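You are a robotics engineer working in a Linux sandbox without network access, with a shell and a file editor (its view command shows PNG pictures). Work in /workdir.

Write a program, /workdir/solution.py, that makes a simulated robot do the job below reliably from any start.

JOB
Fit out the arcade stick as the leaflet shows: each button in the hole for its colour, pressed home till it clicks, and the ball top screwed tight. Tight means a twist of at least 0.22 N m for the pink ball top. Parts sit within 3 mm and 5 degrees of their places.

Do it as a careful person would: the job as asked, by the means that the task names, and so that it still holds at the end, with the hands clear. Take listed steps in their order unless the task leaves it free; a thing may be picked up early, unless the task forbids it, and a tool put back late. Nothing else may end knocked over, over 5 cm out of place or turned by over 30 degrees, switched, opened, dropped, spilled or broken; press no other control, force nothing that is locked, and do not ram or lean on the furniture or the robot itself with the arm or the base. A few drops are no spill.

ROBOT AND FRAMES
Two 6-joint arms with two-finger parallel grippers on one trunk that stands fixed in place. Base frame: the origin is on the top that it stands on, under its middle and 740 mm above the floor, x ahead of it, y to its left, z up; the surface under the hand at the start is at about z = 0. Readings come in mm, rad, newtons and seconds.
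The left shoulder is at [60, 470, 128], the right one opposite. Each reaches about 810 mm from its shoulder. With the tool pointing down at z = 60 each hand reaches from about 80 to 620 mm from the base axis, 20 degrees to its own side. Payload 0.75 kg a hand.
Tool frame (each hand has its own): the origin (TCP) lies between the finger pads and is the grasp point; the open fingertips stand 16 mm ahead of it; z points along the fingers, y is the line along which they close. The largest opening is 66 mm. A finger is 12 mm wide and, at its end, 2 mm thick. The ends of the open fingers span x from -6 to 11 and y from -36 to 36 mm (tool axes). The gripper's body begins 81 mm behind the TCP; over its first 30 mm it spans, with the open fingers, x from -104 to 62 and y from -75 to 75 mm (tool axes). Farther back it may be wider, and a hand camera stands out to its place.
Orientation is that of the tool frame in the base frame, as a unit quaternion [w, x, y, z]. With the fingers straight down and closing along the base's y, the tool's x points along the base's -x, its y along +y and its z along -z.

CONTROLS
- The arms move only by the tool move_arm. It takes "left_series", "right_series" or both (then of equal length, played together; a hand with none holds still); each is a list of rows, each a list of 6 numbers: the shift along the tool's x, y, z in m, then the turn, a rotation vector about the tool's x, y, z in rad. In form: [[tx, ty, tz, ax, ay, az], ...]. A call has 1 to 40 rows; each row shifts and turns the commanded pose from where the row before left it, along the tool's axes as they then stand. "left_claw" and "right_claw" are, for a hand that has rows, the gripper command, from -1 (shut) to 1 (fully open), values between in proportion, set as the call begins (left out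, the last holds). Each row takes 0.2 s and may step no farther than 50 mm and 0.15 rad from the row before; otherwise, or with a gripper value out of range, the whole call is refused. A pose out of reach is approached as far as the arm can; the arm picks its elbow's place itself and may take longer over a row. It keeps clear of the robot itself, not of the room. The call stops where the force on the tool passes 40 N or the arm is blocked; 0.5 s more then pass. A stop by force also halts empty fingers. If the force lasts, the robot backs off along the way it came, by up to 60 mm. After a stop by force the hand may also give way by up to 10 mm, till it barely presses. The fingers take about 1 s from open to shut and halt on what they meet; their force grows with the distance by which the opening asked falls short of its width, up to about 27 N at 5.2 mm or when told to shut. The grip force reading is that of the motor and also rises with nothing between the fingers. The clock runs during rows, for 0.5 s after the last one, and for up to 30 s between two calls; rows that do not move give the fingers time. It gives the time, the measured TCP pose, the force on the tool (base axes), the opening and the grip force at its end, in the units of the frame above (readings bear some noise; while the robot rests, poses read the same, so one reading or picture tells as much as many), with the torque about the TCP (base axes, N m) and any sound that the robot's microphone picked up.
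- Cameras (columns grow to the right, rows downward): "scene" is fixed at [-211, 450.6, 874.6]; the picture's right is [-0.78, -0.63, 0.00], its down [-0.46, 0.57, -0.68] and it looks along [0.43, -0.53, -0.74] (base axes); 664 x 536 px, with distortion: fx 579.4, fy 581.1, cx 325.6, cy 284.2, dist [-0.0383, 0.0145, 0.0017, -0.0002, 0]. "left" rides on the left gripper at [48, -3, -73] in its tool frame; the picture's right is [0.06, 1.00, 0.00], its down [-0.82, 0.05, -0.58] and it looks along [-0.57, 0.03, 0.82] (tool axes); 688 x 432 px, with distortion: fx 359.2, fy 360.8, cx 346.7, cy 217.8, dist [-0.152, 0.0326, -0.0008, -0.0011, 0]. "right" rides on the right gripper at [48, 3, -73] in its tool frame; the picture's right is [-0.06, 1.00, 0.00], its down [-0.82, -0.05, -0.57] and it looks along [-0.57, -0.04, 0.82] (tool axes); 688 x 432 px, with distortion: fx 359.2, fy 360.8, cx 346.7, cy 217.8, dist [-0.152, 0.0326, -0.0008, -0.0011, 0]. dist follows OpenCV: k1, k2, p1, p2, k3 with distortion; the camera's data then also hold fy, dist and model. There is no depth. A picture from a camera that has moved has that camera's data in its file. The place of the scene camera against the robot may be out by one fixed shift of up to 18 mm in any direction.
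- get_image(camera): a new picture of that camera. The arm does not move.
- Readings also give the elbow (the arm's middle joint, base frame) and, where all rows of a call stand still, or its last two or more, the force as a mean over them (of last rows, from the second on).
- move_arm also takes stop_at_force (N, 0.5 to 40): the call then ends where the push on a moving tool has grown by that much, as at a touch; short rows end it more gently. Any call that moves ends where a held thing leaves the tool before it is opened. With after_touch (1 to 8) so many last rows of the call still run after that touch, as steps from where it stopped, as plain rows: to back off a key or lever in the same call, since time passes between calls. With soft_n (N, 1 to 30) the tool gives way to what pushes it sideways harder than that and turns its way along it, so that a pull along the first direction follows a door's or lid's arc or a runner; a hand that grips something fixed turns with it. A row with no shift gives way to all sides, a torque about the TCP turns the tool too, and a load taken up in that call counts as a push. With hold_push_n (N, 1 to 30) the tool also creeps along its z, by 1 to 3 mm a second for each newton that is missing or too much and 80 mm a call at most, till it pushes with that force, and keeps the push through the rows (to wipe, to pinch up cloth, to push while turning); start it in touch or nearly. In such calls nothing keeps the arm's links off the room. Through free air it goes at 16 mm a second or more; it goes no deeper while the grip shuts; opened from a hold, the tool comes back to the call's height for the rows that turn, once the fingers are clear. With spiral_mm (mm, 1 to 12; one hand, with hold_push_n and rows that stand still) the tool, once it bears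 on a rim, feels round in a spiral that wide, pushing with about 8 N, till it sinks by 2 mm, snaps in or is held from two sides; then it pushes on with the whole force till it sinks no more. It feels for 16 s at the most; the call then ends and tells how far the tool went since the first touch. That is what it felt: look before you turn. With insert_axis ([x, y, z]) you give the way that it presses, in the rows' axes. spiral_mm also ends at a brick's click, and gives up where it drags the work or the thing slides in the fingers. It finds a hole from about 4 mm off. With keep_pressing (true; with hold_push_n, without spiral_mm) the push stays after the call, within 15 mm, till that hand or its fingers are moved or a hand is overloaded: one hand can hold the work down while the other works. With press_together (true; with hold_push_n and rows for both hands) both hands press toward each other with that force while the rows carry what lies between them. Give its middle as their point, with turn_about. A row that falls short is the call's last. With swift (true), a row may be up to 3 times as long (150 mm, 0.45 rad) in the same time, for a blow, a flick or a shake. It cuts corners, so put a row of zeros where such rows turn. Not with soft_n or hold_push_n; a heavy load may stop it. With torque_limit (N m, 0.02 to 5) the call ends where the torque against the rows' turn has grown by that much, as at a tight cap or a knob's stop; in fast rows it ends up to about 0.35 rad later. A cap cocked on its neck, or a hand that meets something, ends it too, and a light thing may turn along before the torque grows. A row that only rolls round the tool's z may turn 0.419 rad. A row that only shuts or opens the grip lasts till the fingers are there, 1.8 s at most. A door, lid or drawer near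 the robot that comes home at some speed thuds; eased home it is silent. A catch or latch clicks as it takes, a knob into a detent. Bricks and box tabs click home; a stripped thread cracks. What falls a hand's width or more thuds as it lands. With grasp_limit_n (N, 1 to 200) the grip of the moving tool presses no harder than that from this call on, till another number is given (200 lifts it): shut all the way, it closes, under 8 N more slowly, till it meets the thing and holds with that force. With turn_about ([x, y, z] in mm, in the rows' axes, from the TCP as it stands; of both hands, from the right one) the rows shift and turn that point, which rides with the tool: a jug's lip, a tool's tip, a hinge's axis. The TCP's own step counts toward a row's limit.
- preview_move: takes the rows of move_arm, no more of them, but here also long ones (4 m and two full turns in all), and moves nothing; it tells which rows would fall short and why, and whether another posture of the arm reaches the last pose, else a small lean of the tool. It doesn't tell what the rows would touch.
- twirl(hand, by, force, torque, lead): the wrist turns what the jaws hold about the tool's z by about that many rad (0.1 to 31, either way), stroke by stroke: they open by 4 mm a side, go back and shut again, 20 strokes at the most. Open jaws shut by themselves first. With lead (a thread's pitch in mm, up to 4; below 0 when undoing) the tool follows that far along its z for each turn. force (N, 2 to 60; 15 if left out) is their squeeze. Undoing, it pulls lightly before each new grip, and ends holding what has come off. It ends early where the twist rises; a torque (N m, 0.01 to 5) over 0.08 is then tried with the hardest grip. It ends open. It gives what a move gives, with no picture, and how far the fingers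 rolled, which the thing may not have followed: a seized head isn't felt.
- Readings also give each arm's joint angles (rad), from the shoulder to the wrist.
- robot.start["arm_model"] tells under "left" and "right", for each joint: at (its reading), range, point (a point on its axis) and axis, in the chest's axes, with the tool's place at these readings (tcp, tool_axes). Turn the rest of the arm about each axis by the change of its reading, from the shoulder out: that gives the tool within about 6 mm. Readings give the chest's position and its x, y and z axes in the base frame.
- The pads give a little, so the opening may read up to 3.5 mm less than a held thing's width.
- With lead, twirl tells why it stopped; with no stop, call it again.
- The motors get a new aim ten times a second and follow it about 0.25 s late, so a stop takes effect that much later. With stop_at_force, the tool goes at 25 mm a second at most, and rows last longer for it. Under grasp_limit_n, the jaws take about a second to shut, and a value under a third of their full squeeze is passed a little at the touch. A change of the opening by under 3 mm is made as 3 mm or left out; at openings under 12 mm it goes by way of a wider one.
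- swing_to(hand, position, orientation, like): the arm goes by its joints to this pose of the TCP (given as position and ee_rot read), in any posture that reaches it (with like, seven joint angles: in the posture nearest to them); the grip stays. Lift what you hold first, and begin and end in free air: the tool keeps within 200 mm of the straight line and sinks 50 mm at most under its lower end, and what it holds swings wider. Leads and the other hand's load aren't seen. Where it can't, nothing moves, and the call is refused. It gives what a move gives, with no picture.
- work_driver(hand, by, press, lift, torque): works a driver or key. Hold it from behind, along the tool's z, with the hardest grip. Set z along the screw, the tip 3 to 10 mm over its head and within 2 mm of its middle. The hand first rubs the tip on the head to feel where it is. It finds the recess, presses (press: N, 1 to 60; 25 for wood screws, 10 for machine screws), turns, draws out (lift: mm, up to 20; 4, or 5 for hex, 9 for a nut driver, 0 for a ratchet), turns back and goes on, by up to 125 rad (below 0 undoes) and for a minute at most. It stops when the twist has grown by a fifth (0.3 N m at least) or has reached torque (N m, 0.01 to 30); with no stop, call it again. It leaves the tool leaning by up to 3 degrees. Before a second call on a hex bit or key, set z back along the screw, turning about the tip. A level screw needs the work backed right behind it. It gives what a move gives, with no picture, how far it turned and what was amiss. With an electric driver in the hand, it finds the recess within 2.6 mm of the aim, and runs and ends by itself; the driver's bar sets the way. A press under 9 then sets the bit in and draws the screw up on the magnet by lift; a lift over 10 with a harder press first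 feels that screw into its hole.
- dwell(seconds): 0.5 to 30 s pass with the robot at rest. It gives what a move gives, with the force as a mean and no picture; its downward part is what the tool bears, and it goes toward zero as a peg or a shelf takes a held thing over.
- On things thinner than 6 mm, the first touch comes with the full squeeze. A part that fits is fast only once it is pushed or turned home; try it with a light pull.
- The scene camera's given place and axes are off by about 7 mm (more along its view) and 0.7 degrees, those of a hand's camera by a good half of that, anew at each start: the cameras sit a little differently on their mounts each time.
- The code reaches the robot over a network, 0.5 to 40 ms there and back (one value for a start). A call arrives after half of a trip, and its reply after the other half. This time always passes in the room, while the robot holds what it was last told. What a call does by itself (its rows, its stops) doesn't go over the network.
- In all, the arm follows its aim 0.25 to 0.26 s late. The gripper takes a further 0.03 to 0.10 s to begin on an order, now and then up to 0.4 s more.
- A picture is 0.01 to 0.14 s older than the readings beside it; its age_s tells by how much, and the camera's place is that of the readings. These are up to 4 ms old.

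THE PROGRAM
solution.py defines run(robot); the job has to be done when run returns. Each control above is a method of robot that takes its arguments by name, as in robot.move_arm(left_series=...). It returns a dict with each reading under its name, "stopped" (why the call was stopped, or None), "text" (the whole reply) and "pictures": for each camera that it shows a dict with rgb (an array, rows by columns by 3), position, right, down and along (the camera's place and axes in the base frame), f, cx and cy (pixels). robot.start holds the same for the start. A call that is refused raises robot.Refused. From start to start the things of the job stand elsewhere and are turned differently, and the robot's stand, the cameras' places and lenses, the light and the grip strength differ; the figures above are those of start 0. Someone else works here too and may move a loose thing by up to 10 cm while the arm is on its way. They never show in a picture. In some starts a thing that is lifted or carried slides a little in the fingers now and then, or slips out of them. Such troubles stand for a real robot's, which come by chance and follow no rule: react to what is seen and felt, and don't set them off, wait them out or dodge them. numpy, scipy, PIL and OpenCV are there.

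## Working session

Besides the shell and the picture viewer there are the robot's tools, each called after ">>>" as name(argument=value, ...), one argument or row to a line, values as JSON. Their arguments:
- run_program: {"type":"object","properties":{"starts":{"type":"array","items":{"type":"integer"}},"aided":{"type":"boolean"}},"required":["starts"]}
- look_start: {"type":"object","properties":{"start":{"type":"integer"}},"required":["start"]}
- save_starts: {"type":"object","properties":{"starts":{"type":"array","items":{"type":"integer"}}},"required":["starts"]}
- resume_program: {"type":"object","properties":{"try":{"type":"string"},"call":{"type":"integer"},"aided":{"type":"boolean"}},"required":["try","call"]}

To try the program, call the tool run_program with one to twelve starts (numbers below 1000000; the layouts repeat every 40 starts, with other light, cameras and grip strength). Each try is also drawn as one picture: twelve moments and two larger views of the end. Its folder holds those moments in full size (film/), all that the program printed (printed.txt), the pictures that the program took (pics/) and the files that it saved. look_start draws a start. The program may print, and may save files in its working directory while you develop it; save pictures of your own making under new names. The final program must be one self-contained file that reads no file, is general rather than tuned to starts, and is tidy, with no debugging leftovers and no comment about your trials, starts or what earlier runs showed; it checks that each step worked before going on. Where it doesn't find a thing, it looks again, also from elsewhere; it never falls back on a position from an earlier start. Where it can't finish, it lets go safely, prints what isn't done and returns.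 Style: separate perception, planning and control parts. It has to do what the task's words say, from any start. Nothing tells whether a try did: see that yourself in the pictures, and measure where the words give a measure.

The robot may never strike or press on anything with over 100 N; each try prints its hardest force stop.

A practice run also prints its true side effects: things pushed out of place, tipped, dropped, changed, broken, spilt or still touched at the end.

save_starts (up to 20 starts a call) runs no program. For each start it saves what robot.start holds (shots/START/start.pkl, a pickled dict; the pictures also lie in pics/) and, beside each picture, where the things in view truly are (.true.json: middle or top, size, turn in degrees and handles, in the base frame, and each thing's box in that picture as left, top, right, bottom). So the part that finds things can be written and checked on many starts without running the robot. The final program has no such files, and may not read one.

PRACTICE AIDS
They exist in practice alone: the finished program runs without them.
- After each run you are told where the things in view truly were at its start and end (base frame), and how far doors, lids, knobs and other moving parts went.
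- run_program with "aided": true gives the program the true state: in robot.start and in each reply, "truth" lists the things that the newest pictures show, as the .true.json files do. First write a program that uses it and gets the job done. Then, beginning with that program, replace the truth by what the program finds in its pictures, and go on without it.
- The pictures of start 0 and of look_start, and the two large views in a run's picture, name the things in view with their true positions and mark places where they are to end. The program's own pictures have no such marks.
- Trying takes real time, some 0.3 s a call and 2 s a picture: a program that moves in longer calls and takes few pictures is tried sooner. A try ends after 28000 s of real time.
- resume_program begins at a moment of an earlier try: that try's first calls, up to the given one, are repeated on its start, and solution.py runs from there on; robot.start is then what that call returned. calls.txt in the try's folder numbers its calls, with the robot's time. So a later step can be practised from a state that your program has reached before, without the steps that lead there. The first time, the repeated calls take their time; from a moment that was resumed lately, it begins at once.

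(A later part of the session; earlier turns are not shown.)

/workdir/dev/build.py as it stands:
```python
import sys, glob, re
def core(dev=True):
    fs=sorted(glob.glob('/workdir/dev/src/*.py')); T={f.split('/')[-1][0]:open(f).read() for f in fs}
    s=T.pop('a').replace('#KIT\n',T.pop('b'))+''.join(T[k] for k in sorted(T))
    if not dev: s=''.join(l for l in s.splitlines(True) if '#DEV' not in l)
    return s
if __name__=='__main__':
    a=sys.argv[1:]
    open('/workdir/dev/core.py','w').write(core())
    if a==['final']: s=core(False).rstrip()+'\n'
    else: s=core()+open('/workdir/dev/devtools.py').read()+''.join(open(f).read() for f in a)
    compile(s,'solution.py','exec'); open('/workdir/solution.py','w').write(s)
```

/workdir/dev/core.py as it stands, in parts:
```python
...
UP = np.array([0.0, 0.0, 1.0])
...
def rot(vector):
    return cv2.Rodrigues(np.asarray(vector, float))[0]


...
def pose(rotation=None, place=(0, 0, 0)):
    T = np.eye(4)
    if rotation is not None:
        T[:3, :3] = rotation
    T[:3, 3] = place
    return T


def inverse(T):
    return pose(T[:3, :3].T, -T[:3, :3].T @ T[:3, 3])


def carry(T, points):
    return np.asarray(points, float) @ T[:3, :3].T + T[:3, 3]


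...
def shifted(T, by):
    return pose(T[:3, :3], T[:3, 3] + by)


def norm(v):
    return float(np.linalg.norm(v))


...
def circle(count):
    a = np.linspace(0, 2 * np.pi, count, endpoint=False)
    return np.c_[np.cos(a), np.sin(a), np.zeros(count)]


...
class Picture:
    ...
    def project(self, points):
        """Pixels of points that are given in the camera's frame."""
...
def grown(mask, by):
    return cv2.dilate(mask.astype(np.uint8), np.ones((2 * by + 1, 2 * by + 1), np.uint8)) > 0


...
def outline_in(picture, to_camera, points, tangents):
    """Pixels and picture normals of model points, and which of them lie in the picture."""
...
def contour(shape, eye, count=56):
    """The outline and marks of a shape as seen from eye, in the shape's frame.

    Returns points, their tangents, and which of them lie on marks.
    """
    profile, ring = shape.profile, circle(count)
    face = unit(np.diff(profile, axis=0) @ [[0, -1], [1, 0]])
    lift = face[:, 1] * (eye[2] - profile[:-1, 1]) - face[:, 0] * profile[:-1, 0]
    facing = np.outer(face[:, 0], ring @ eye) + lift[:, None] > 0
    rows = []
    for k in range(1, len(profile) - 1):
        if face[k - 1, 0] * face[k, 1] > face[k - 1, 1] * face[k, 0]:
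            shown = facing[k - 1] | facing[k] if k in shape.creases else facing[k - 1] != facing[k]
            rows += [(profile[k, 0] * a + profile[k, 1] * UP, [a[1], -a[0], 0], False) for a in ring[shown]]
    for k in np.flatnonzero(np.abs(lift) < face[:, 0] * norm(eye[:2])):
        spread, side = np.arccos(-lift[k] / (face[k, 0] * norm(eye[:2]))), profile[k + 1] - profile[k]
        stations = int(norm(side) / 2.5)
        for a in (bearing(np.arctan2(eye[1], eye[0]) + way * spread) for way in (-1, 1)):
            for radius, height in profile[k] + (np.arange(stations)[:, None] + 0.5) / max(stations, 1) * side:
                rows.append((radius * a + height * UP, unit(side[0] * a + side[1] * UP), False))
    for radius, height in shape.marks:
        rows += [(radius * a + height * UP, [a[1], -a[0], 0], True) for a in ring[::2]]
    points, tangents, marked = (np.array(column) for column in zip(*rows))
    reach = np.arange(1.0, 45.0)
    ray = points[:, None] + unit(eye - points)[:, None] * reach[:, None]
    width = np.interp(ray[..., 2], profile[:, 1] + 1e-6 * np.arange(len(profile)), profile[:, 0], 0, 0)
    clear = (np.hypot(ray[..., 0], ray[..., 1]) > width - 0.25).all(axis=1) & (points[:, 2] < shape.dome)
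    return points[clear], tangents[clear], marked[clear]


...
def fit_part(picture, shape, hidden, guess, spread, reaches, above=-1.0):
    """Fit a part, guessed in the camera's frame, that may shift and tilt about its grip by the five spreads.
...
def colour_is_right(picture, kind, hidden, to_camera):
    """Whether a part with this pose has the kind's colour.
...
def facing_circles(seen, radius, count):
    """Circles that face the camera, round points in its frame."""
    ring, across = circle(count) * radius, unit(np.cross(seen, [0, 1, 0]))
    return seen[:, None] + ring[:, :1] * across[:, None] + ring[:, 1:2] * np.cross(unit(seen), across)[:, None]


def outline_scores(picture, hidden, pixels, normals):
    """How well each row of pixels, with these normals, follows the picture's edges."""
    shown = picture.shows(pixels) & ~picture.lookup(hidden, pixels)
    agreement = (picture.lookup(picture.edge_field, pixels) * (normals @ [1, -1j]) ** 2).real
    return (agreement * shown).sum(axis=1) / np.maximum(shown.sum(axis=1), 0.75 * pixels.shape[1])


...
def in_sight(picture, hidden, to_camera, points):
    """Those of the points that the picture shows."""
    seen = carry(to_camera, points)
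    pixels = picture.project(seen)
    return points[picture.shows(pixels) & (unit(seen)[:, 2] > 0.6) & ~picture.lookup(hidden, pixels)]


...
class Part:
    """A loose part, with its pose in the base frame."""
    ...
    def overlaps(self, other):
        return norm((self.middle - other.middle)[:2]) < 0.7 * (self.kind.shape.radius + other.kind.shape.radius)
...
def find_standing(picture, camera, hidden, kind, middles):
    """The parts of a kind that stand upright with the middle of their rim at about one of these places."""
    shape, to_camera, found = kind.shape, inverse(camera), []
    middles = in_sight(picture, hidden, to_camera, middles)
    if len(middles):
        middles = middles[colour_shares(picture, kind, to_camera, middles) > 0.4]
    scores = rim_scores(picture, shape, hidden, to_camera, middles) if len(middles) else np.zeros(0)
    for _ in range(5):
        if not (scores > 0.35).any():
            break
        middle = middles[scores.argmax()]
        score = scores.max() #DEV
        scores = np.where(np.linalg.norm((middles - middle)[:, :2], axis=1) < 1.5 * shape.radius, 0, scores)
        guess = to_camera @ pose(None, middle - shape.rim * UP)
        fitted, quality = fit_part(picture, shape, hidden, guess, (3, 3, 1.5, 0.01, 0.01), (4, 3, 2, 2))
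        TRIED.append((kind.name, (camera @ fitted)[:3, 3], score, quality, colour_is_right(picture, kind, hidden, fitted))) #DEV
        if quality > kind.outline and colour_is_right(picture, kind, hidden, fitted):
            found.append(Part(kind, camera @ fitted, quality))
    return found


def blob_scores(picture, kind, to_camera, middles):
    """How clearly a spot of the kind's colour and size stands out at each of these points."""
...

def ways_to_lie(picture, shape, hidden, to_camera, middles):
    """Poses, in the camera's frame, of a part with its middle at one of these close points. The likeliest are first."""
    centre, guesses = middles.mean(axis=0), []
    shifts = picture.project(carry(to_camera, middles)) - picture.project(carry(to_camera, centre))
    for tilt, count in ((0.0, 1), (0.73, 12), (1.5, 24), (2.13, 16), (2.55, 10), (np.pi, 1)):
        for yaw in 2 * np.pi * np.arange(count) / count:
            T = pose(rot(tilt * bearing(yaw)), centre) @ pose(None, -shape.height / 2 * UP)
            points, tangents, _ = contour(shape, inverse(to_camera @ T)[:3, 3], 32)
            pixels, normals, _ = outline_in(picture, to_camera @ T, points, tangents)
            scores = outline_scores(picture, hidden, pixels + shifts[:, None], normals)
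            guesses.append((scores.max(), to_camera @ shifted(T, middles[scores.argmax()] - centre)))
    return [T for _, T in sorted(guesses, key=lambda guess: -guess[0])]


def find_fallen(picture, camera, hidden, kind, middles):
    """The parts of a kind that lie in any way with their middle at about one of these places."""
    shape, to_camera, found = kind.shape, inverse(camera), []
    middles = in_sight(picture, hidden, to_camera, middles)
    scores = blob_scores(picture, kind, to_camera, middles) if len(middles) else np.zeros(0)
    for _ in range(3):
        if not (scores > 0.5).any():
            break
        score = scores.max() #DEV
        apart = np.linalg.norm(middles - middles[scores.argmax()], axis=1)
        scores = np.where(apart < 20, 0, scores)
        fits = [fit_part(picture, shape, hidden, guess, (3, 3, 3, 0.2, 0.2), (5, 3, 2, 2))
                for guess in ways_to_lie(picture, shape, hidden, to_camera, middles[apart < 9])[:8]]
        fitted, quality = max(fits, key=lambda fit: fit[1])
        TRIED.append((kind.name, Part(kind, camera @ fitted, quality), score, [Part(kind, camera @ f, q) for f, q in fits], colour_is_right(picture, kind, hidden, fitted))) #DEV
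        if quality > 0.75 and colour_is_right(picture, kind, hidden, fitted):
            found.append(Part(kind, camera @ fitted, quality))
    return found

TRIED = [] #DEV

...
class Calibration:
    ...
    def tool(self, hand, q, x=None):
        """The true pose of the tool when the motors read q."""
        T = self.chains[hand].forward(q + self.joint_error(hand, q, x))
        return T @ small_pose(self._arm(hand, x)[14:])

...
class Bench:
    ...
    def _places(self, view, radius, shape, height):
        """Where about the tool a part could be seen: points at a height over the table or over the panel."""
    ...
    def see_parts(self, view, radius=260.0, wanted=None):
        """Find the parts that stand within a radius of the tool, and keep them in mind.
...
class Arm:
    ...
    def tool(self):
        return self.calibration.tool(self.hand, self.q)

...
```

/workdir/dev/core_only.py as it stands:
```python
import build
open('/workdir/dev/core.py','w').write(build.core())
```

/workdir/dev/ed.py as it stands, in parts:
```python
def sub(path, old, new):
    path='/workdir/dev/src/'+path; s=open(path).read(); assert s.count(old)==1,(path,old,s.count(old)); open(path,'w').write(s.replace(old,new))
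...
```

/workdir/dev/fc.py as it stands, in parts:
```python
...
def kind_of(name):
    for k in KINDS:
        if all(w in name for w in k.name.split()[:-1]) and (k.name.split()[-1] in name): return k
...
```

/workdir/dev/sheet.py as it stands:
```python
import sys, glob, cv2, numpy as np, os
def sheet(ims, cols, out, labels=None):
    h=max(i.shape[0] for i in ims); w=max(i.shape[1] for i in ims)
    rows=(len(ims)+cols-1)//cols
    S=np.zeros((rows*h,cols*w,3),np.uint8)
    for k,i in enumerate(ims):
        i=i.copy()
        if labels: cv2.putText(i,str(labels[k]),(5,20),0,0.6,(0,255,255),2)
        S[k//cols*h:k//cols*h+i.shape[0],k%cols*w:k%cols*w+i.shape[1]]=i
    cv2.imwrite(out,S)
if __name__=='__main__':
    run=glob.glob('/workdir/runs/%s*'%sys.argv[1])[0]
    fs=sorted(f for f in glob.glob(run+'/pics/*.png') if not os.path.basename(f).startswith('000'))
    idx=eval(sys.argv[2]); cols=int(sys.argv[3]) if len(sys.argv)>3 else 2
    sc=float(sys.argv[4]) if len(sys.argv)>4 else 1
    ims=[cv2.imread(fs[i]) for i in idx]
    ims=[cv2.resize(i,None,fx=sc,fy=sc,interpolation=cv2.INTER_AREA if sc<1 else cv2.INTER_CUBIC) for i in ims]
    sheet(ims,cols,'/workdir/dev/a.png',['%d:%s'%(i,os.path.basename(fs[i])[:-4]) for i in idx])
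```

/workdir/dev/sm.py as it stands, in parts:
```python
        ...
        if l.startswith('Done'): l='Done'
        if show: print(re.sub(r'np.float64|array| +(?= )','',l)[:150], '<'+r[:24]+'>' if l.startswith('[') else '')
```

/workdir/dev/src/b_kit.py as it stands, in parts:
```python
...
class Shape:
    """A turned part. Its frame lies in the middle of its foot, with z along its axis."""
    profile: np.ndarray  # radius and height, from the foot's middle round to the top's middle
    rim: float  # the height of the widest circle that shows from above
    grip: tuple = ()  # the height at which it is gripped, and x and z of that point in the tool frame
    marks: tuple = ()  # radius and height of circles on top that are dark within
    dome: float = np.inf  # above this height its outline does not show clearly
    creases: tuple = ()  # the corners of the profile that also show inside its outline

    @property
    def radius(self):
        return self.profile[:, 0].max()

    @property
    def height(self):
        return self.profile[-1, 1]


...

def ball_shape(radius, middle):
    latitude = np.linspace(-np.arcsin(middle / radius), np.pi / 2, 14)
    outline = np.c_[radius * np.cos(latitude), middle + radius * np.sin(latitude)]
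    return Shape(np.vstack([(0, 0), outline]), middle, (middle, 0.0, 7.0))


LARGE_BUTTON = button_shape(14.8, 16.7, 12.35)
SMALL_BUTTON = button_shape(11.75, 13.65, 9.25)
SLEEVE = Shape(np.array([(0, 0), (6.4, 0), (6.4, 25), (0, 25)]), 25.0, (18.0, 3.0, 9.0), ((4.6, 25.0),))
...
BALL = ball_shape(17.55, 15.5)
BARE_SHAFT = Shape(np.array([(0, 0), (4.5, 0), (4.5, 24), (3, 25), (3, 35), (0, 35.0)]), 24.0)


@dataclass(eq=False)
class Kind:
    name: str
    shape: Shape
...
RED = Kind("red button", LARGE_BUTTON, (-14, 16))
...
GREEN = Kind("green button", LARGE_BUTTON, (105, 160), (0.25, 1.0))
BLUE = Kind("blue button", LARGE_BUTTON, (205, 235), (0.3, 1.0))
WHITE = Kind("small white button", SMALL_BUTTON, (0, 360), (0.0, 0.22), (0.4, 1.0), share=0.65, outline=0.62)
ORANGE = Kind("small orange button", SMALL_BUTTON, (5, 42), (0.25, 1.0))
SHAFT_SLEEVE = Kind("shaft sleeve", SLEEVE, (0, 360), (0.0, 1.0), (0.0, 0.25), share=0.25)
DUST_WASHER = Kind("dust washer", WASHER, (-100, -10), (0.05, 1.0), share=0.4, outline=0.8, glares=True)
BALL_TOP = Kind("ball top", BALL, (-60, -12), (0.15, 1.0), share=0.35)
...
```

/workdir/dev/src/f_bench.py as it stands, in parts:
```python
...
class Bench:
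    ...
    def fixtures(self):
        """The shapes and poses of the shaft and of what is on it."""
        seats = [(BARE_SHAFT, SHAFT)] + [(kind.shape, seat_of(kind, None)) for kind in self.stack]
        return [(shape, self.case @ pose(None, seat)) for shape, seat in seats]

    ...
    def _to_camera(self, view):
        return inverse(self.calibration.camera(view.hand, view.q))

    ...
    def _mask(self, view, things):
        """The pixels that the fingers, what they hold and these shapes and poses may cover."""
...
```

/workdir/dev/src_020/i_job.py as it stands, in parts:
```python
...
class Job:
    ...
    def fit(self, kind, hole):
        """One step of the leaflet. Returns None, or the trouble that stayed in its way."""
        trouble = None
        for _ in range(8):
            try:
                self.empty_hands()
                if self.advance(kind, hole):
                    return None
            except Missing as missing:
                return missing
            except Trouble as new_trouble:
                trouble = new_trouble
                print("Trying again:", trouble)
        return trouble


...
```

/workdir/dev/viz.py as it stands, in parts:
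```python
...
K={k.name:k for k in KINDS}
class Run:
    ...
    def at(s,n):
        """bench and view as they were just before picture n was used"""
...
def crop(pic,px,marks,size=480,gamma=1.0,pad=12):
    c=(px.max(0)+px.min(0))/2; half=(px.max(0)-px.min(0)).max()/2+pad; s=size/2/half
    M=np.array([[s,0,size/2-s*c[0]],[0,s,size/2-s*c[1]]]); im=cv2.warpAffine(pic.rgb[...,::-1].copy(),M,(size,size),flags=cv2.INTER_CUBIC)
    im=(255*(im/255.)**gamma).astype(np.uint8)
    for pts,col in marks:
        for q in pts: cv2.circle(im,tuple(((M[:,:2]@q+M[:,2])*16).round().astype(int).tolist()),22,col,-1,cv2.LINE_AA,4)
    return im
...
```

View /workdir/dev/a.png

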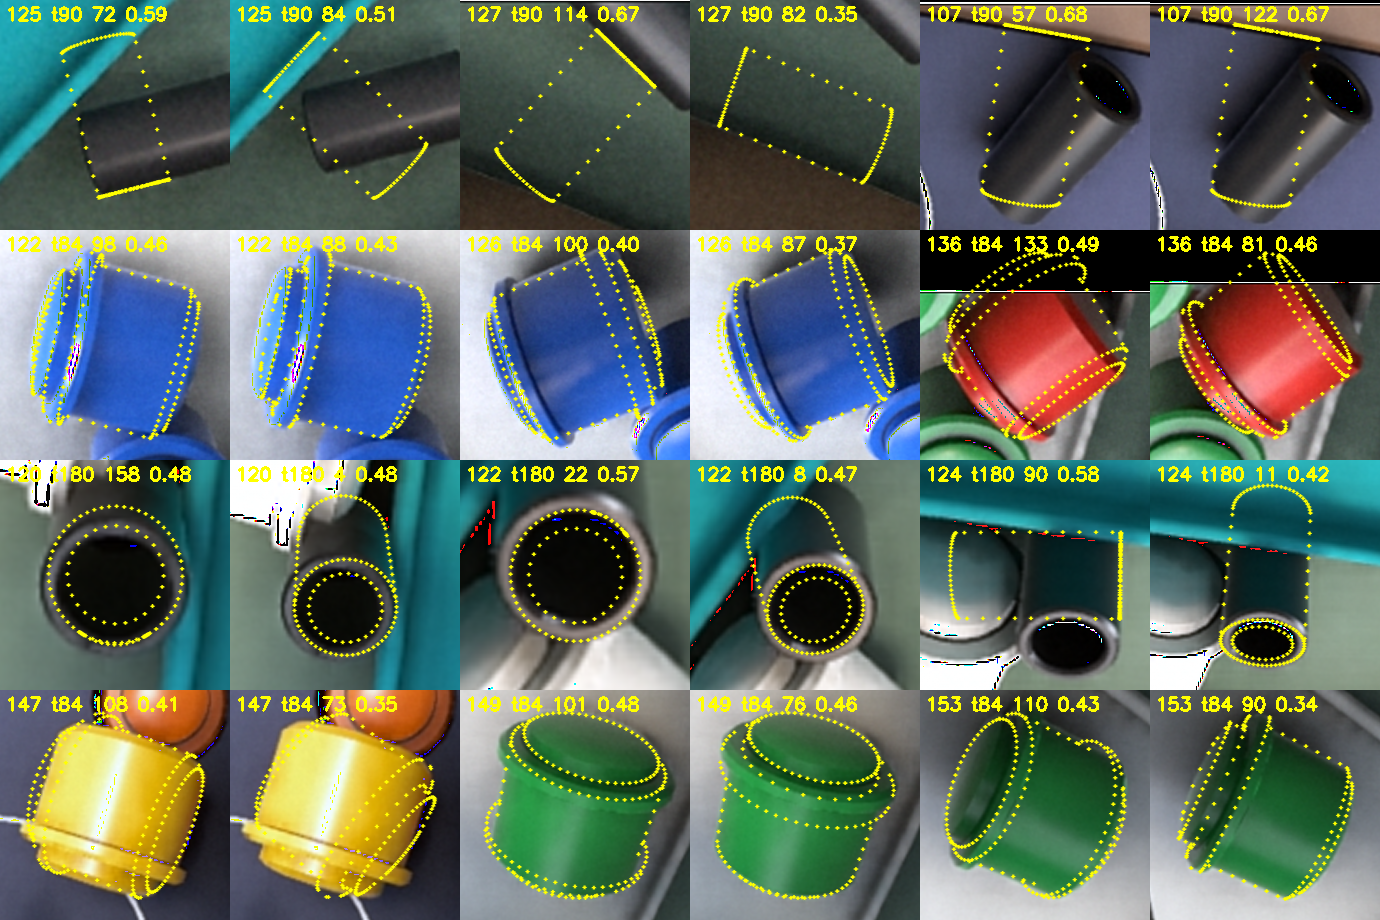

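```bash
cd /workdir/dev && cp src_033/f_bench.py /tmp/f033.py && python3 - <<'E'
from ed import *
sub(B,'''    creases: tuple = ()  # the corners of the profile that also show inside its outline
''','''    creases: tuple = ()  # the corners of the profile that also show inside its outline
    spacing: float = 2.5  # of the points along its sides
''')
sub(B,'''def ball_shape(''','''def toppled_button_shape(body, flange, plunger):
    profile = [(0, 0), (body - 2, 0), (body, 2), (body, 20), (flange, 20), (flange, 21.8), (flange - 1.5, 23.4),
               (plunger, 23.4), (plunger, 26.3), (0.6 * plunger, 27.5), (0, 28)]
    return Shape(np.array(profile), 22.0, (14.0, 3.0, 10.0), ((plunger + 0.7, 23.4),), creases=(1, 2, 4, 8), spacing=1.2)


def ball_shape(''')
sub(B,'''(3, 35), (0, 35.0)]), 24.0)
''','''(3, 35), (0, 35.0)]), 24.0)

# The shapes with what shows of them from the side and from below.
TOPPLED = {LARGE_BUTTON: toppled_button_shape(14.8, 16.7, 12.35), SMALL_BUTTON: toppled_button_shape(11.75, 13.65, 9.25),
           SLEEVE: Shape(SLEEVE.profile, 25.0, (12.5, 3.0, 13.0), ((4.6, 0), (4.6, 25)), creases=(1, 2), spacing=0.6)}
''')
sub(D,'int(norm(side) / 2.5)','int(norm(side) / shape.spacing)')
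s=open(D).read(); i=s.index('def ways_to_lie'); j=s.index('TRIED = [] #DEV')
s=s[:i]+'''def ways_to_lie(picture, shape, hidden, to_camera, middle):
    """Poses, in the camera's frame, of a part with its middle near a point. The likeliest come first."""
    steps = np.arange(-9, 9.1, 0.9)
    shifts = np.stack(np.meshgrid(steps, steps, [0.0]), axis=-1).reshape(-1, 3)
    slides = picture.project(carry(to_camera, middle + shifts)) - picture.project(carry(to_camera, middle))
    rests = ((0.0, 1), (0.6, 10), (1.47, 36), (2.13, 16), (2.55, 10), (np.pi, 1))
    guesses = []
    for tilt, count in ((0.0, 1), (np.pi / 2, 36)) if shape is TOPPLED[SLEEVE] else rests:
        for way in circle(count):
            T = pose(rot(tilt * way), middle) @ pose(None, -shape.height / 2 * UP)
            points, tangents, _ = contour(shape, inverse(to_camera @ T)[:3, 3])
            pixels, normals, _ = outline_in(picture, to_camera @ T, points, tangents)
            scores = outline_scores(picture, hidden, pixels + slides[:, None], normals)
            guesses.append((scores.max(), to_camera @ shifted(T, shifts[scores.argmax()])))
    return [T for _, T in sorted(guesses, key=lambda guess: -guess[0])]


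def fit_toppled(picture, shape, hidden, guess, turn):
    """Fit a part that may lie in any way. Returns its pose and how well it agrees with the picture, from 0 to 1."""
    fitted, quality = fit_part(picture, shape, hidden, guess, (3, 3, 3, turn, turn), (8, 5, 3, 2, 2))
    pixels, normals, _ = outline_in(picture, fitted, *contour(shape, inverse(fitted)[:3, 3])[:2])
    return fitted, (quality + outline_scores(picture, hidden, pixels[None], normals)[0]) / 2


def find_toppled(picture, camera, hidden, kind, middles):
    """The likeliest ways in which parts of a kind may lie with their middle at about one of these places."""
    shape, to_camera, found = TOPPLED[kind.shape], inverse(camera), []
    middles = in_sight(picture, hidden, to_camera, middles)
    scores = blob_scores(picture, kind, to_camera, middles) if len(middles) else np.zeros(0)
    for _ in range(4):
        if not (scores > 0.5).any():
            break
        near = np.linalg.norm(middles - middles[scores.argmax()], axis=1) < 15
        middle = middles[near & (scores > 0.9 * scores.max())].mean(axis=0)
        scores = np.where(near, 0, scores)
        for guess in ways_to_lie(picture, shape, hidden, to_camera, middle)[:8]:
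            fitted, quality = fit_toppled(picture, shape, hidden, guess, 0.15)
            if quality > 0.55 and colour_is_right(picture, kind, hidden, fitted):
                found.append(Part(kind, camera @ fitted, quality))
    return sorted(found, key=lambda part: -part.quality)

'''+s[j:]
open(D,'w').write(s)
sub(F,'find_fallen(','find_toppled(')
E
python3 core_only.py; cat > fg.py <<'E'
from viz import *
from fc import kind_of
import time
for name in sys.argv[1:]:
    R=Run(name); groups={}
    for n,t in R.L['close'].items(): groups.setdefault((t['name'],tuple(t['centre'])),[]).append(n)
    for (nm,c),ns in groups.items():
        kind=kind_of(nm); c=np.array(c); t=R.L['close'][ns[0]]
        if kind is BALL_TOP: continue
        t0=time.time(); S=[]; cands=[]; single=[]
        for n in ns[:3]:
            b,v=R.at(n); tc=b._to_camera(v); hidden=b._mask(v,b.fixtures())
            mids=b._places(v,130,kind.shape,min(kind.shape.radius,13)); mids=mids[np.linalg.norm((mids-c)[:,:2],axis=1)<22]
            f=find_toppled(v.picture,inverse(tc),hidden,kind,mids); S.append((v.picture,hidden,tc)); cands+=f[:4]
            single.append('%3d/%.2f'%(np.degrees(f[0].tilt),f[0].quality) if f else '-')
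        res=[]
        for p in cands:
            fits=[fit_toppled(pic,TOPPLED[kind.shape],h,tc@p.pose,0.05) for pic,h,tc in S]
            res.append((np.mean([q for _,q in fits]),p))
        if not res: print(name[9:],ns[0],nm,'NONE'); continue
        res.sort(key=lambda r:-r[0]); q,p=res[0]
        o=[(round(x,2),int(np.degrees(r.tilt))) for x,r in res if (abs(r.pose[:3,2]@p.pose[:3,2]) if kind is SHAFT_SLEEVE else r.pose[:3,2]@p.pose[:3,2])<0.93]
        print(name[9:],ns[0],kind.name[:12],t['tilt'],'->',int(np.degrees(p.tilt)),'%.2f'%q,'next',o[:1],(p.middle-c).round(),*single,'%.0fs'%(time.time()-t0))
E
(OMP_NUM_THREADS=1 python3 fg.py 035_start2 035_start5 > /tmp/o1 &  OMP_NUM_THREADS=1 python3 fg.py 035_start9 035_start12 >/tmp/o2; wait); cat /tmp/o1 /tmp/o2 | sed 's/np.float64//'
```

```text
Traceback (most recent call last):
  File "<stdin>", line 21, in <module>
FileNotFoundError: [Errno 2] No such file or directory: 'd_parts.py'
Traceback (most recent call last):
  File "/workdir/dev/fg.py", line 14, in <module>
    f=find_toppled(v.picture,inverse(tc),hidden,kind,mids); S.append((v.picture,hidden,tc)); cands+=f[:4]
      ^^^^^^^^^^^^
NameError: name 'find_toppled' is not defined
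Traceback (most recent call last):
  File "/workdir/dev/fg.py", line 14, in <module>
    f=find_toppled(v.picture,inverse(tc),hidden,kind,mids); S.append((v.picture,hidden,tc)); cands+=f[:4]
      ^^^^^^^^^^^^
NameError: name 'find_toppled' is not defined
```

```bash
cd /workdir/dev && cat ed.py && python3 - <<'E'
from ed import *
D='/workdir/dev/src/d_parts.py'
s=open(D).read(); i=s.index('def ways_to_lie'); j=s.index('TRIED = [] #DEV')
s=s[:i]+'''def ways_to_lie(picture, shape, hidden, to_camera, middle):
    """Poses, in the camera's frame, of a part with its middle near a point. The likeliest come first."""
    steps = np.arange(-9, 9.1, 0.9)
    shifts = np.stack(np.meshgrid(steps, steps, [0.0]), axis=-1).reshape(-1, 3)
    slides = picture.project(carry(to_camera, middle + shifts)) - picture.project(carry(to_camera, middle))
    rests = ((0.0, 1), (0.6, 10), (1.47, 36), (2.13, 16), (2.55, 10), (np.pi, 1))
    guesses = []
    for tilt, count in ((0.0, 1), (np.pi / 2, 36)) if shape is TOPPLED[SLEEVE] else rests:
        for way in circle(count):
            T = pose(rot(tilt * way), middle) @ pose(None, -shape.height / 2 * UP)
            points, tangents, _ = contour(shape, inverse(to_camera @ T)[:3, 3])
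            pixels, normals, _ = outline_in(picture, to_camera @ T, points, tangents)
            scores = outline_scores(picture, hidden, pixels + slides[:, None], normals)
            guesses.append((scores.max(), to_camera @ shifted(T, shifts[scores.argmax()])))
    return [T for _, T in sorted(guesses, key=lambda guess: -guess[0])]


def fit_toppled(picture, shape, hidden, guess, turn):
    """Fit a part that may lie in any way. Returns its pose and how well it agrees with the picture, from 0 to 1."""
    fitted, quality = fit_part(picture, shape, hidden, guess, (3, 3, 3, turn, turn), (8, 5, 3, 2, 2))
    pixels, normals, _ = outline_in(picture, fitted, *contour(shape, inverse(fitted)[:3, 3])[:2])
    return fitted, (quality + outline_scores(picture, hidden, pixels[None], normals)[0]) / 2


def find_toppled(picture, camera, hidden, kind, middles):
    """The likeliest ways in which parts of a kind may lie with their middle at about one of these places."""
    shape, to_camera, found = TOPPLED[kind.shape], inverse(camera), []
    middles = in_sight(picture, hidden, to_camera, middles)
    scores = blob_scores(picture, kind, to_camera, middles) if len(middles) else np.zeros(0)
    for _ in range(4):
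        if not (scores > 0.5).any():
            break
        near = np.linalg.norm(middles - middles[scores.argmax()], axis=1) < 15
        middle = middles[near & (scores > 0.9 * scores.max())].mean(axis=0)
        scores = np.where(near, 0, scores)
        for guess in ways_to_lie(picture, shape, hidden, to_camera, middle)[:8]:
            fitted, quality = fit_toppled(picture, shape, hidden, guess, 0.15)
            if quality > 0.55 and colour_is_right(picture, kind, hidden, fitted):
                found.append(Part(kind, camera @ fitted, quality))
    return sorted(found, key=lambda part: -part.quality)

'''+s[j:]
open(D,'w').write(s)
sub(F,'find_fallen(','find_toppled(')
E
python3 core_only.py; (OMP_NUM_THREADS=1 python3 fg.py 035_start2 035_start5 > /tmp/o1 &  OMP_NUM_THREADS=1 python3 fg.py 035_start9 035_start12 >/tmp/o2; wait); cat /tmp/o1 /tmp/o2 | sed 's/np.float64//'
```

```text
def sub(path, old, new):
    path='/workdir/dev/src/'+path; s=open(path).read(); assert s.count(old)==1,(path,old,s.count(old)); open(path,'w').write(s.replace(old,new))
def between(path, a, b, new):
    path='/workdir/dev/src/'+path; s=open(path).read(); assert s.count(a)==1,(a,s.count(a)); i=s.index(a); j=s.index(b,i) if b else len(s); open(path,'w').write(s[:i]+new+s[j:])
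B,C,D,E_,F,G,H,I='b_kit.py c_vision.py d_parts.py e_case.py f_bench.py g_plan.py h_arm.py i_job.py'.split()
2 121 shaft sleeve 90 -> 87 0.84 next [((0.53), 7)] [-2.  2. -1.]   7/0.64  86/0.80  91/0.89 5s
2 131 red button 84 -> 78 0.79 next [((0.59), 143)] [ 4.  3. -2.]  78/0.76  85/0.79  84/0.81 9s
2 142 yellow butto 84 -> 83 0.83 next [] [ 3.  2. -1.]  84/0.79  83/0.86  83/0.86 10s
2 152 green button 180 -> 178 0.88 next [((0.76), 156)] [ 3.  2. -1.] 179/0.87 179/0.91 178/0.87 10s
2 162 blue button 84 -> 85 0.77 next [] [ 2.  3. -2.]  83/0.78  85/0.81  82/0.72 11s
2 172 blue button 90 -> 86 0.79 next [] [ 1.  2. -1.]  86/0.79  87/0.75  89/0.79 13s
2 182 small orange 33 -> 32 0.85 next [] [1. 3. 1.]  32/0.85  32/0.86  32/0.85 8s
2 193 small white  84 -> 83 0.84 next [] [0. 1. 1.]  83/0.83  84/0.85  84/0.81 13s
5 101 shaft sleeve 90 -> 86 0.71 next [((0.55), 75)] [-2.  0.  1.]  88/0.67  75/0.66  89/0.74 7s
5 110 yellow butto 160 -> 161 0.86 next [((0.86), 153)] [ 5.  0. -1.] 161/0.95 160/0.90 160/0.91 13s
5 120 blue button 84 -> 85 0.82 next [] [ 4.  2. -1.]  84/0.85  85/0.85  84/0.80 13s
5 130 red button 84 -> 85 0.79 next [((0.57), 178)] [ 4.  2. -2.]  85/0.80  84/0.79  85/0.80 10s
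5 140 small white  180 -> 179 0.78 next [] [-1.  1.  2.] 179/0.78 179/0.73 179/0.80 11s
9 118 shaft sleeve 180 -> 4 0.63 next [] [-5. -6. -8.]   3/0.70   5/0.61   4/0.70 4s
9 129 red button 131 -> 131 0.89 next [((0.45), 166)] [-4. -2.  2.] 138/0.67 131/0.89 131/0.87 12s
9 139 yellow butto 84 -> 84 0.81 next [((0.54), 153)] [-6. -4.  1.]  83/0.82  83/0.76  84/0.83 10s
9 149 green button 84 -> 84 0.76 next [((0.53), 151)] [-6. -5. -3.]  84/0.75  83/0.82  84/0.70 10s
9 157 blue button 180 -> 179 0.86 next [((0.39), 155)] [-6. -4.  0.] 179/0.88 179/0.84 179/0.86 14s
9 167 green button 84 -> 84 0.80 next [] [-7. -3. -2.]  84/0.72  84/0.83  84/0.82 9s
9 178 small white  84 -> 83 0.72 next [] [-3. -4.  1.]  83/0.73  83/0.77  82/0.66 14s
12 114 shaft sleeve 90 -> 95 0.81 next [] [ 4. -1. -2.]  91/0.79  84/0.90  91/0.73 5s
12 124 red button 84 -> 83 0.77 next [] [ 1. -1. -0.]  82/0.78  82/0.79  83/0.73 11s
12 134 blue button 120 -> 120 0.89 next [((0.53), 83)] [ 4. -3.  1.] 120/0.89 120/0.86 120/0.91 14s
12 145 small orange 141 -> 141 0.87 next [] [ 3. -1.  3.] 141/0.87 141/0.86 140/0.88 12s
```

```bash
cd /workdir/dev && cat > fh.py <<'E'
from viz import *
from fc import kind_of
import time
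out=[]
for name in sys.argv[1:]:
    R=Run(name); T={}
    for n,tr in R.L['truth'].items():
        for t in tr or []: T[t['name'],tuple(t['centre'])]=t
    for n in list(R.L['truth'])[::2]:
        b,v=R.at(n); b.loose=[]; tc=b._to_camera(v); hidden=b._mask(v,b.fixtures()); st=b.see_parts(v)
        for kind in (RED,BLUE,GREEN,WHITE,ORANGE,SHAFT_SLEEVE):
            t0=time.time(); mids=b._places(v,260,kind.shape,min(kind.shape.radius,13))
            f=find_toppled(v.picture,inverse(tc),hidden,kind,mids); kept=[]
            for p in f:
                if not any(p.overlaps(o) for o in kept): kept.append(p)
            vis=[t for t in T.values() if kind_of(t['name']) is kind and t.get('tilt',0)>10 and len(in_sight(v.picture,grown(hidden,12),tc,np.array([t['centre']])))]
            out.append((name,n,kind.name,[(p.middle,p.tilt,p.quality,any(p.overlaps(s) for s in st)) for p in kept],vis,list(T.values()),time.time()-t0))
pickle.dump(out,open('fh_%s.pkl'%sys.argv[1],'wb'))
E
cat > fi.py <<'E'
from viz import *
from fc import kind_of
out=pickle.load(open('fh_035_start2.pkl','rb'))+pickle.load(open('fh_035_start9.pkl','rb'))
print('time',np.percentile([o[-1] for o in out],[50,90,100]))
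for k in K:
    hit=[];miss=0;false=[];std=[]
    for name,n,kn,f,vis,T,_ in out:
        if kn!=k: continue
        for t in vis:
            m=[p for p in f if norm((p[0]-t['centre'])[:2])<14]
            if m: hit.append('%.2f%s'%(m[0][2],'*'*m[0][3]))
            else: miss+=1
        for p in f:
            if not p[3] and not any(norm((p[0]-t['centre'])[:2])<14 and kind_of(t['name']) is K[k] for t in T): false.append((round(p[2],2),name[4:],n,p[0].round().tolist()))
    if hit or false: print(k,'hits',' '.join(sorted(hit)),'miss',miss,'false',len(false),sorted(false)[::-1][:5])
E
(OMP_NUM_THREADS=1 python3 fh.py 035_start2 035_start5 034_start1 &  OMP_NUM_THREADS=1 python3 fh.py 035_start9 035_start12 034_start4; wait); python3 fi.py | sed 's/np.float64//g'
```

```text
time [0.14 4.21 4.5 ]
red button hits 0.86 0.91 miss 0 false 0 []
blue button hits 0.63 0.71 0.80 0.90 miss 0 false 1 [((0.64), 'start9', 91, [358.0, -176.0, 68.0])]
small white button hits 0.63 0.67 0.68 0.75 miss 1 false 7 [((0.64), 'start12', 87, [452.0, -29.0, 12.0]), ((0.59), 'start2', 105, [314.0, 129.0, 20.0]), ((0.59), 'start12', 93, [420.0, -35.0, 60.0]), ((0.59), 'start12', 93, [410.0, -11.0, 72.0]), ((0.57), 'start12', 87, [480.0, -31.0, 9.0])]
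small orange button hits 0.72 0.78 0.79 0.79 0.83* 0.86 0.88 0.88 miss 1 false 6 [((0.73), 'start4', 114, [294.0, -16.0, 85.0]), ((0.67), 'start4', 120, [287.0, -18.0, 80.0]), ((0.61), 'start9', 114, [89.0, 649.0, 12.0]), ((0.6), 'start4', 120, [345.0, 100.0, 19.0]), ((0.58), 'start9', 91, [282.0, -96.0, 66.0])]
shaft sleeve hits 0.58 0.60 0.61 0.65 0.76 0.76 0.78 0.84 0.86 miss 8 false 40 [((0.75), 'start2', 105, [304.0, 40.0, 66.0]), ((0.7), 'start4', 120, [402.0, -70.0, 62.0]), ((0.7), 'start2', 100, [289.0, 29.0, 73.0]), ((0.68), 'start2', 100, [207.0, 58.0, 60.0]), ((0.67), 'start4', 114, [359.0, -64.0, 57.0])]
```

```bash
cd /workdir/dev && python3 - <<'E'
from ed import *
sub(D,'''    for _ in range(4):
        if not (scores > 0.5).any():''','''    for _ in range(8):
        if not (scores > 0.5).any():''')
E
python3 core_only.py; sed -i 's/\[::2\]//; s/for kind in (RED,BLUE,GREEN,WHITE,ORANGE,SHAFT_SLEEVE)/for kind in (SHAFT_SLEEVE,)/; s/^            f=find_toppled/            mids=mids[beside_holes(carry(inverse(b.case),mids))>3]\n&/' fh.py
(OMP_NUM_THREADS=1 python3 fh.py 035_start2 035_start5 034_start1 &  OMP_NUM_THREADS=1 python3 fh.py 035_start9 035_start12 034_start4; wait); python3 fi.py | sed 's/np.float64//g'
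cat > fj.py <<'E'
from viz import *
from fc import kind_of
out=pickle.load(open('fh_035_start2.pkl','rb'))+pickle.load(open('fh_035_start9.pkl','rb'))
rows=[];false=[]
for name,n,kn,f,vis,T,_ in out:
    for t in vis:
        if not [p for p in f if norm((p[0]-t['centre'])[:2])<14]: rows.append((name,n,np.array(t['centre']),'miss'))
    for p in f:
        if not p[3] and not any(norm((p[0]-t['centre'])[:2])<14 and kind_of(t['name']) is K[kn] for t in T): false.append((p[2],name,n,p[0]))
false.sort(key=lambda f:-f[0]); rows=rows[:16]+[(a,b,c,'%.2f'%q) for q,a,b,c in false[:16]]
ims=[]
for name,n,c,l in rows:
    b,v=Run(name).at(n); px=v.picture.project(facing_circles(carry(b._to_camera(v),c[None]),24,12))[0]; ims.append(crop(v.picture,px,[],size=170,pad=3))
sheet(ims,8,'a.png',[r[3] for r in rows])
E
python3 fj.py
```

```text
time [5.95 6.72 8.2 ]
shaft sleeve hits 0.56 0.58 0.60 0.61 0.64* 0.65 0.68 0.68 0.68 0.69 0.70 0.71 0.76 0.76 0.78 0.79 0.83 0.84 0.86 0.88 0.91 0.94 miss 3 false 112 [((0.78), 'start2', 97, [292.0, -276.0, 11.0]), ((0.75), 'start2', 105, [304.0, 40.0, 66.0]), ((0.74), 'start5', 95, [342.0, -263.0, 12.0]), ((0.73), 'start1', 134, [438.0, -162.0, 6.0]), ((0.71), 'start4', 143, [412.0, -260.0, 15.0])]
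```

View /workdir/dev/a.png

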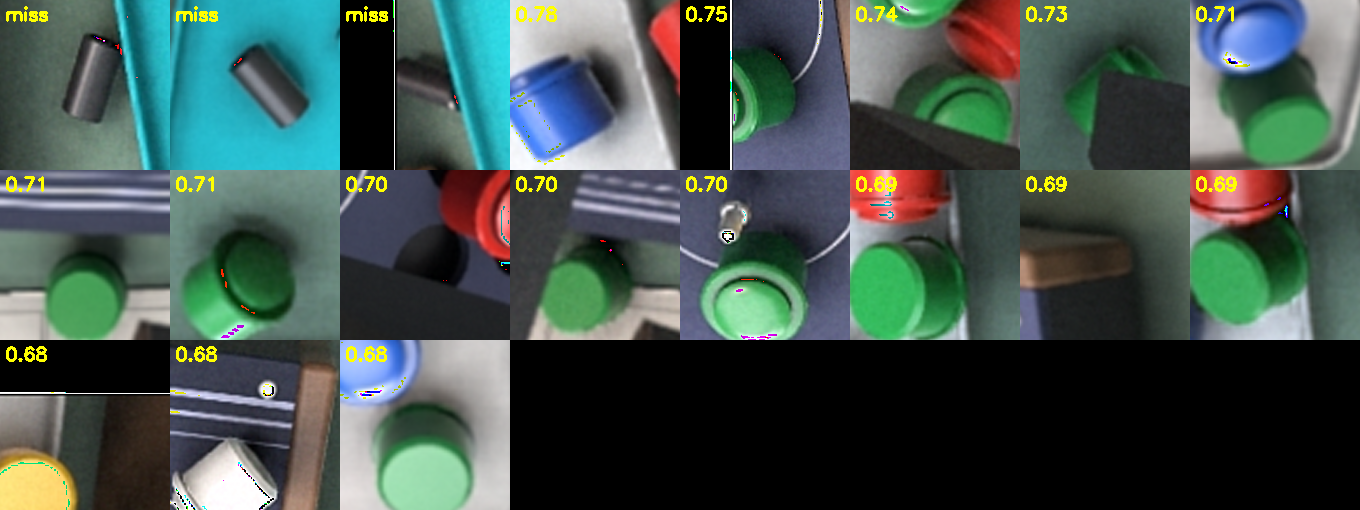

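```bash
cd /workdir/dev && python3 - <<'E'
from ed import *
sub(B,'''DUST_WASHER = Kind(''','''LYING_SLEEVE = Kind("shaft sleeve", SLEEVE, (0, 360), (0.0, 0.3), (0.0, 0.5), share=0.5)
DUST_WASHER = Kind(''')
sub(D,'''    middles = in_sight(picture, hidden, to_camera, middles)
    scores = blob_scores(picture, kind, to_camera''','''    looks, middles = LYING_SLEEVE if kind is SHAFT_SLEEVE else kind, in_sight(picture, hidden, to_camera, middles)
    scores = blob_scores(picture, looks, to_camera''')
sub(D,'quality > 0.55 and colour_is_right(picture, kind,','quality > 0.55 and colour_is_right(picture, looks,')
sub(D,'''    for _ in range(8):
        if not (scores > 0.5).any():''','''    for _ in range(5):
        if not (scores > 0.5).any():''')
E
python3 core_only.py; (OMP_NUM_THREADS=1 python3 fh.py 035_start2 035_start5 034_start1 &  OMP_NUM_THREADS=1 python3 fh.py 035_start9 035_start12 034_start4; wait); python3 fi.py | sed 's/np.float64//g'; python3 fj.py
cat > fk.py <<'E'
from viz import *
ims=[];lab=[]
for name in ('035_start2','035_start9','035_start12'):
    R=Run(name)
    for n,t in R.L['close'].items():
        if 'ball' not in t['name']: continue
        b,v=R.at(n); px=v.picture.project(facing_circles(carry(b._to_camera(v),np.array([t['centre']])),22,12))[0]; ims.append(crop(v.picture,px,[],size=200)); lab.append('%d %d'%(n,t['tilt']))
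R=Run('033_start167')
for n in (300,312,338):
    b,v=R.at(n); p=[p for p in b.see_parts(v,130) if p.kind is BALL_TOP]; print(n,p,b.held)
    c=p[0].middle if p else carry(b.calibration.tool(v.hand,v.q),[0,0,7])
    px=v.picture.project(facing_circles(carry(b._to_camera(v),c[None]),22,12))[0]; ims.append(crop(v.picture,px,[],size=200)); lab.append(str(n))
sheet(ims,6,'b.png',lab)
E
python3 fk.py
```

```text
time [4.14 4.94 5.9 ]
shaft sleeve hits 0.60 0.63 0.64* 0.65 0.66 0.68 0.68 0.70 0.70 0.71 0.77 0.77 0.78 0.79 0.83 0.84 0.86 0.88 0.91 0.93 miss 5 false 91 [((0.78), 'start2', 97, [292.0, -276.0, 11.0]), ((0.76), 'start5', 95, [380.0, -305.0, 13.0]), ((0.76), 'start4', 127, [412.0, -161.0, 7.0]), ((0.73), 'start4', 135, [384.0, -182.0, 78.0]), ((0.73), 'start4', 123, [405.0, -99.0, 58.0])]
300 [ball top [300.1 255.5   6.1] q1.00] {'left': None, 'right': None}
312 [] {'left': ball top [ 0.2  0.2 21. ] q0.00 FALLEN 179 axis [ 0.  0. -1.], 'right': None}
338 [ball top [192.2  29.5  54.9] q1.00] {'left': None, 'right': None}
```

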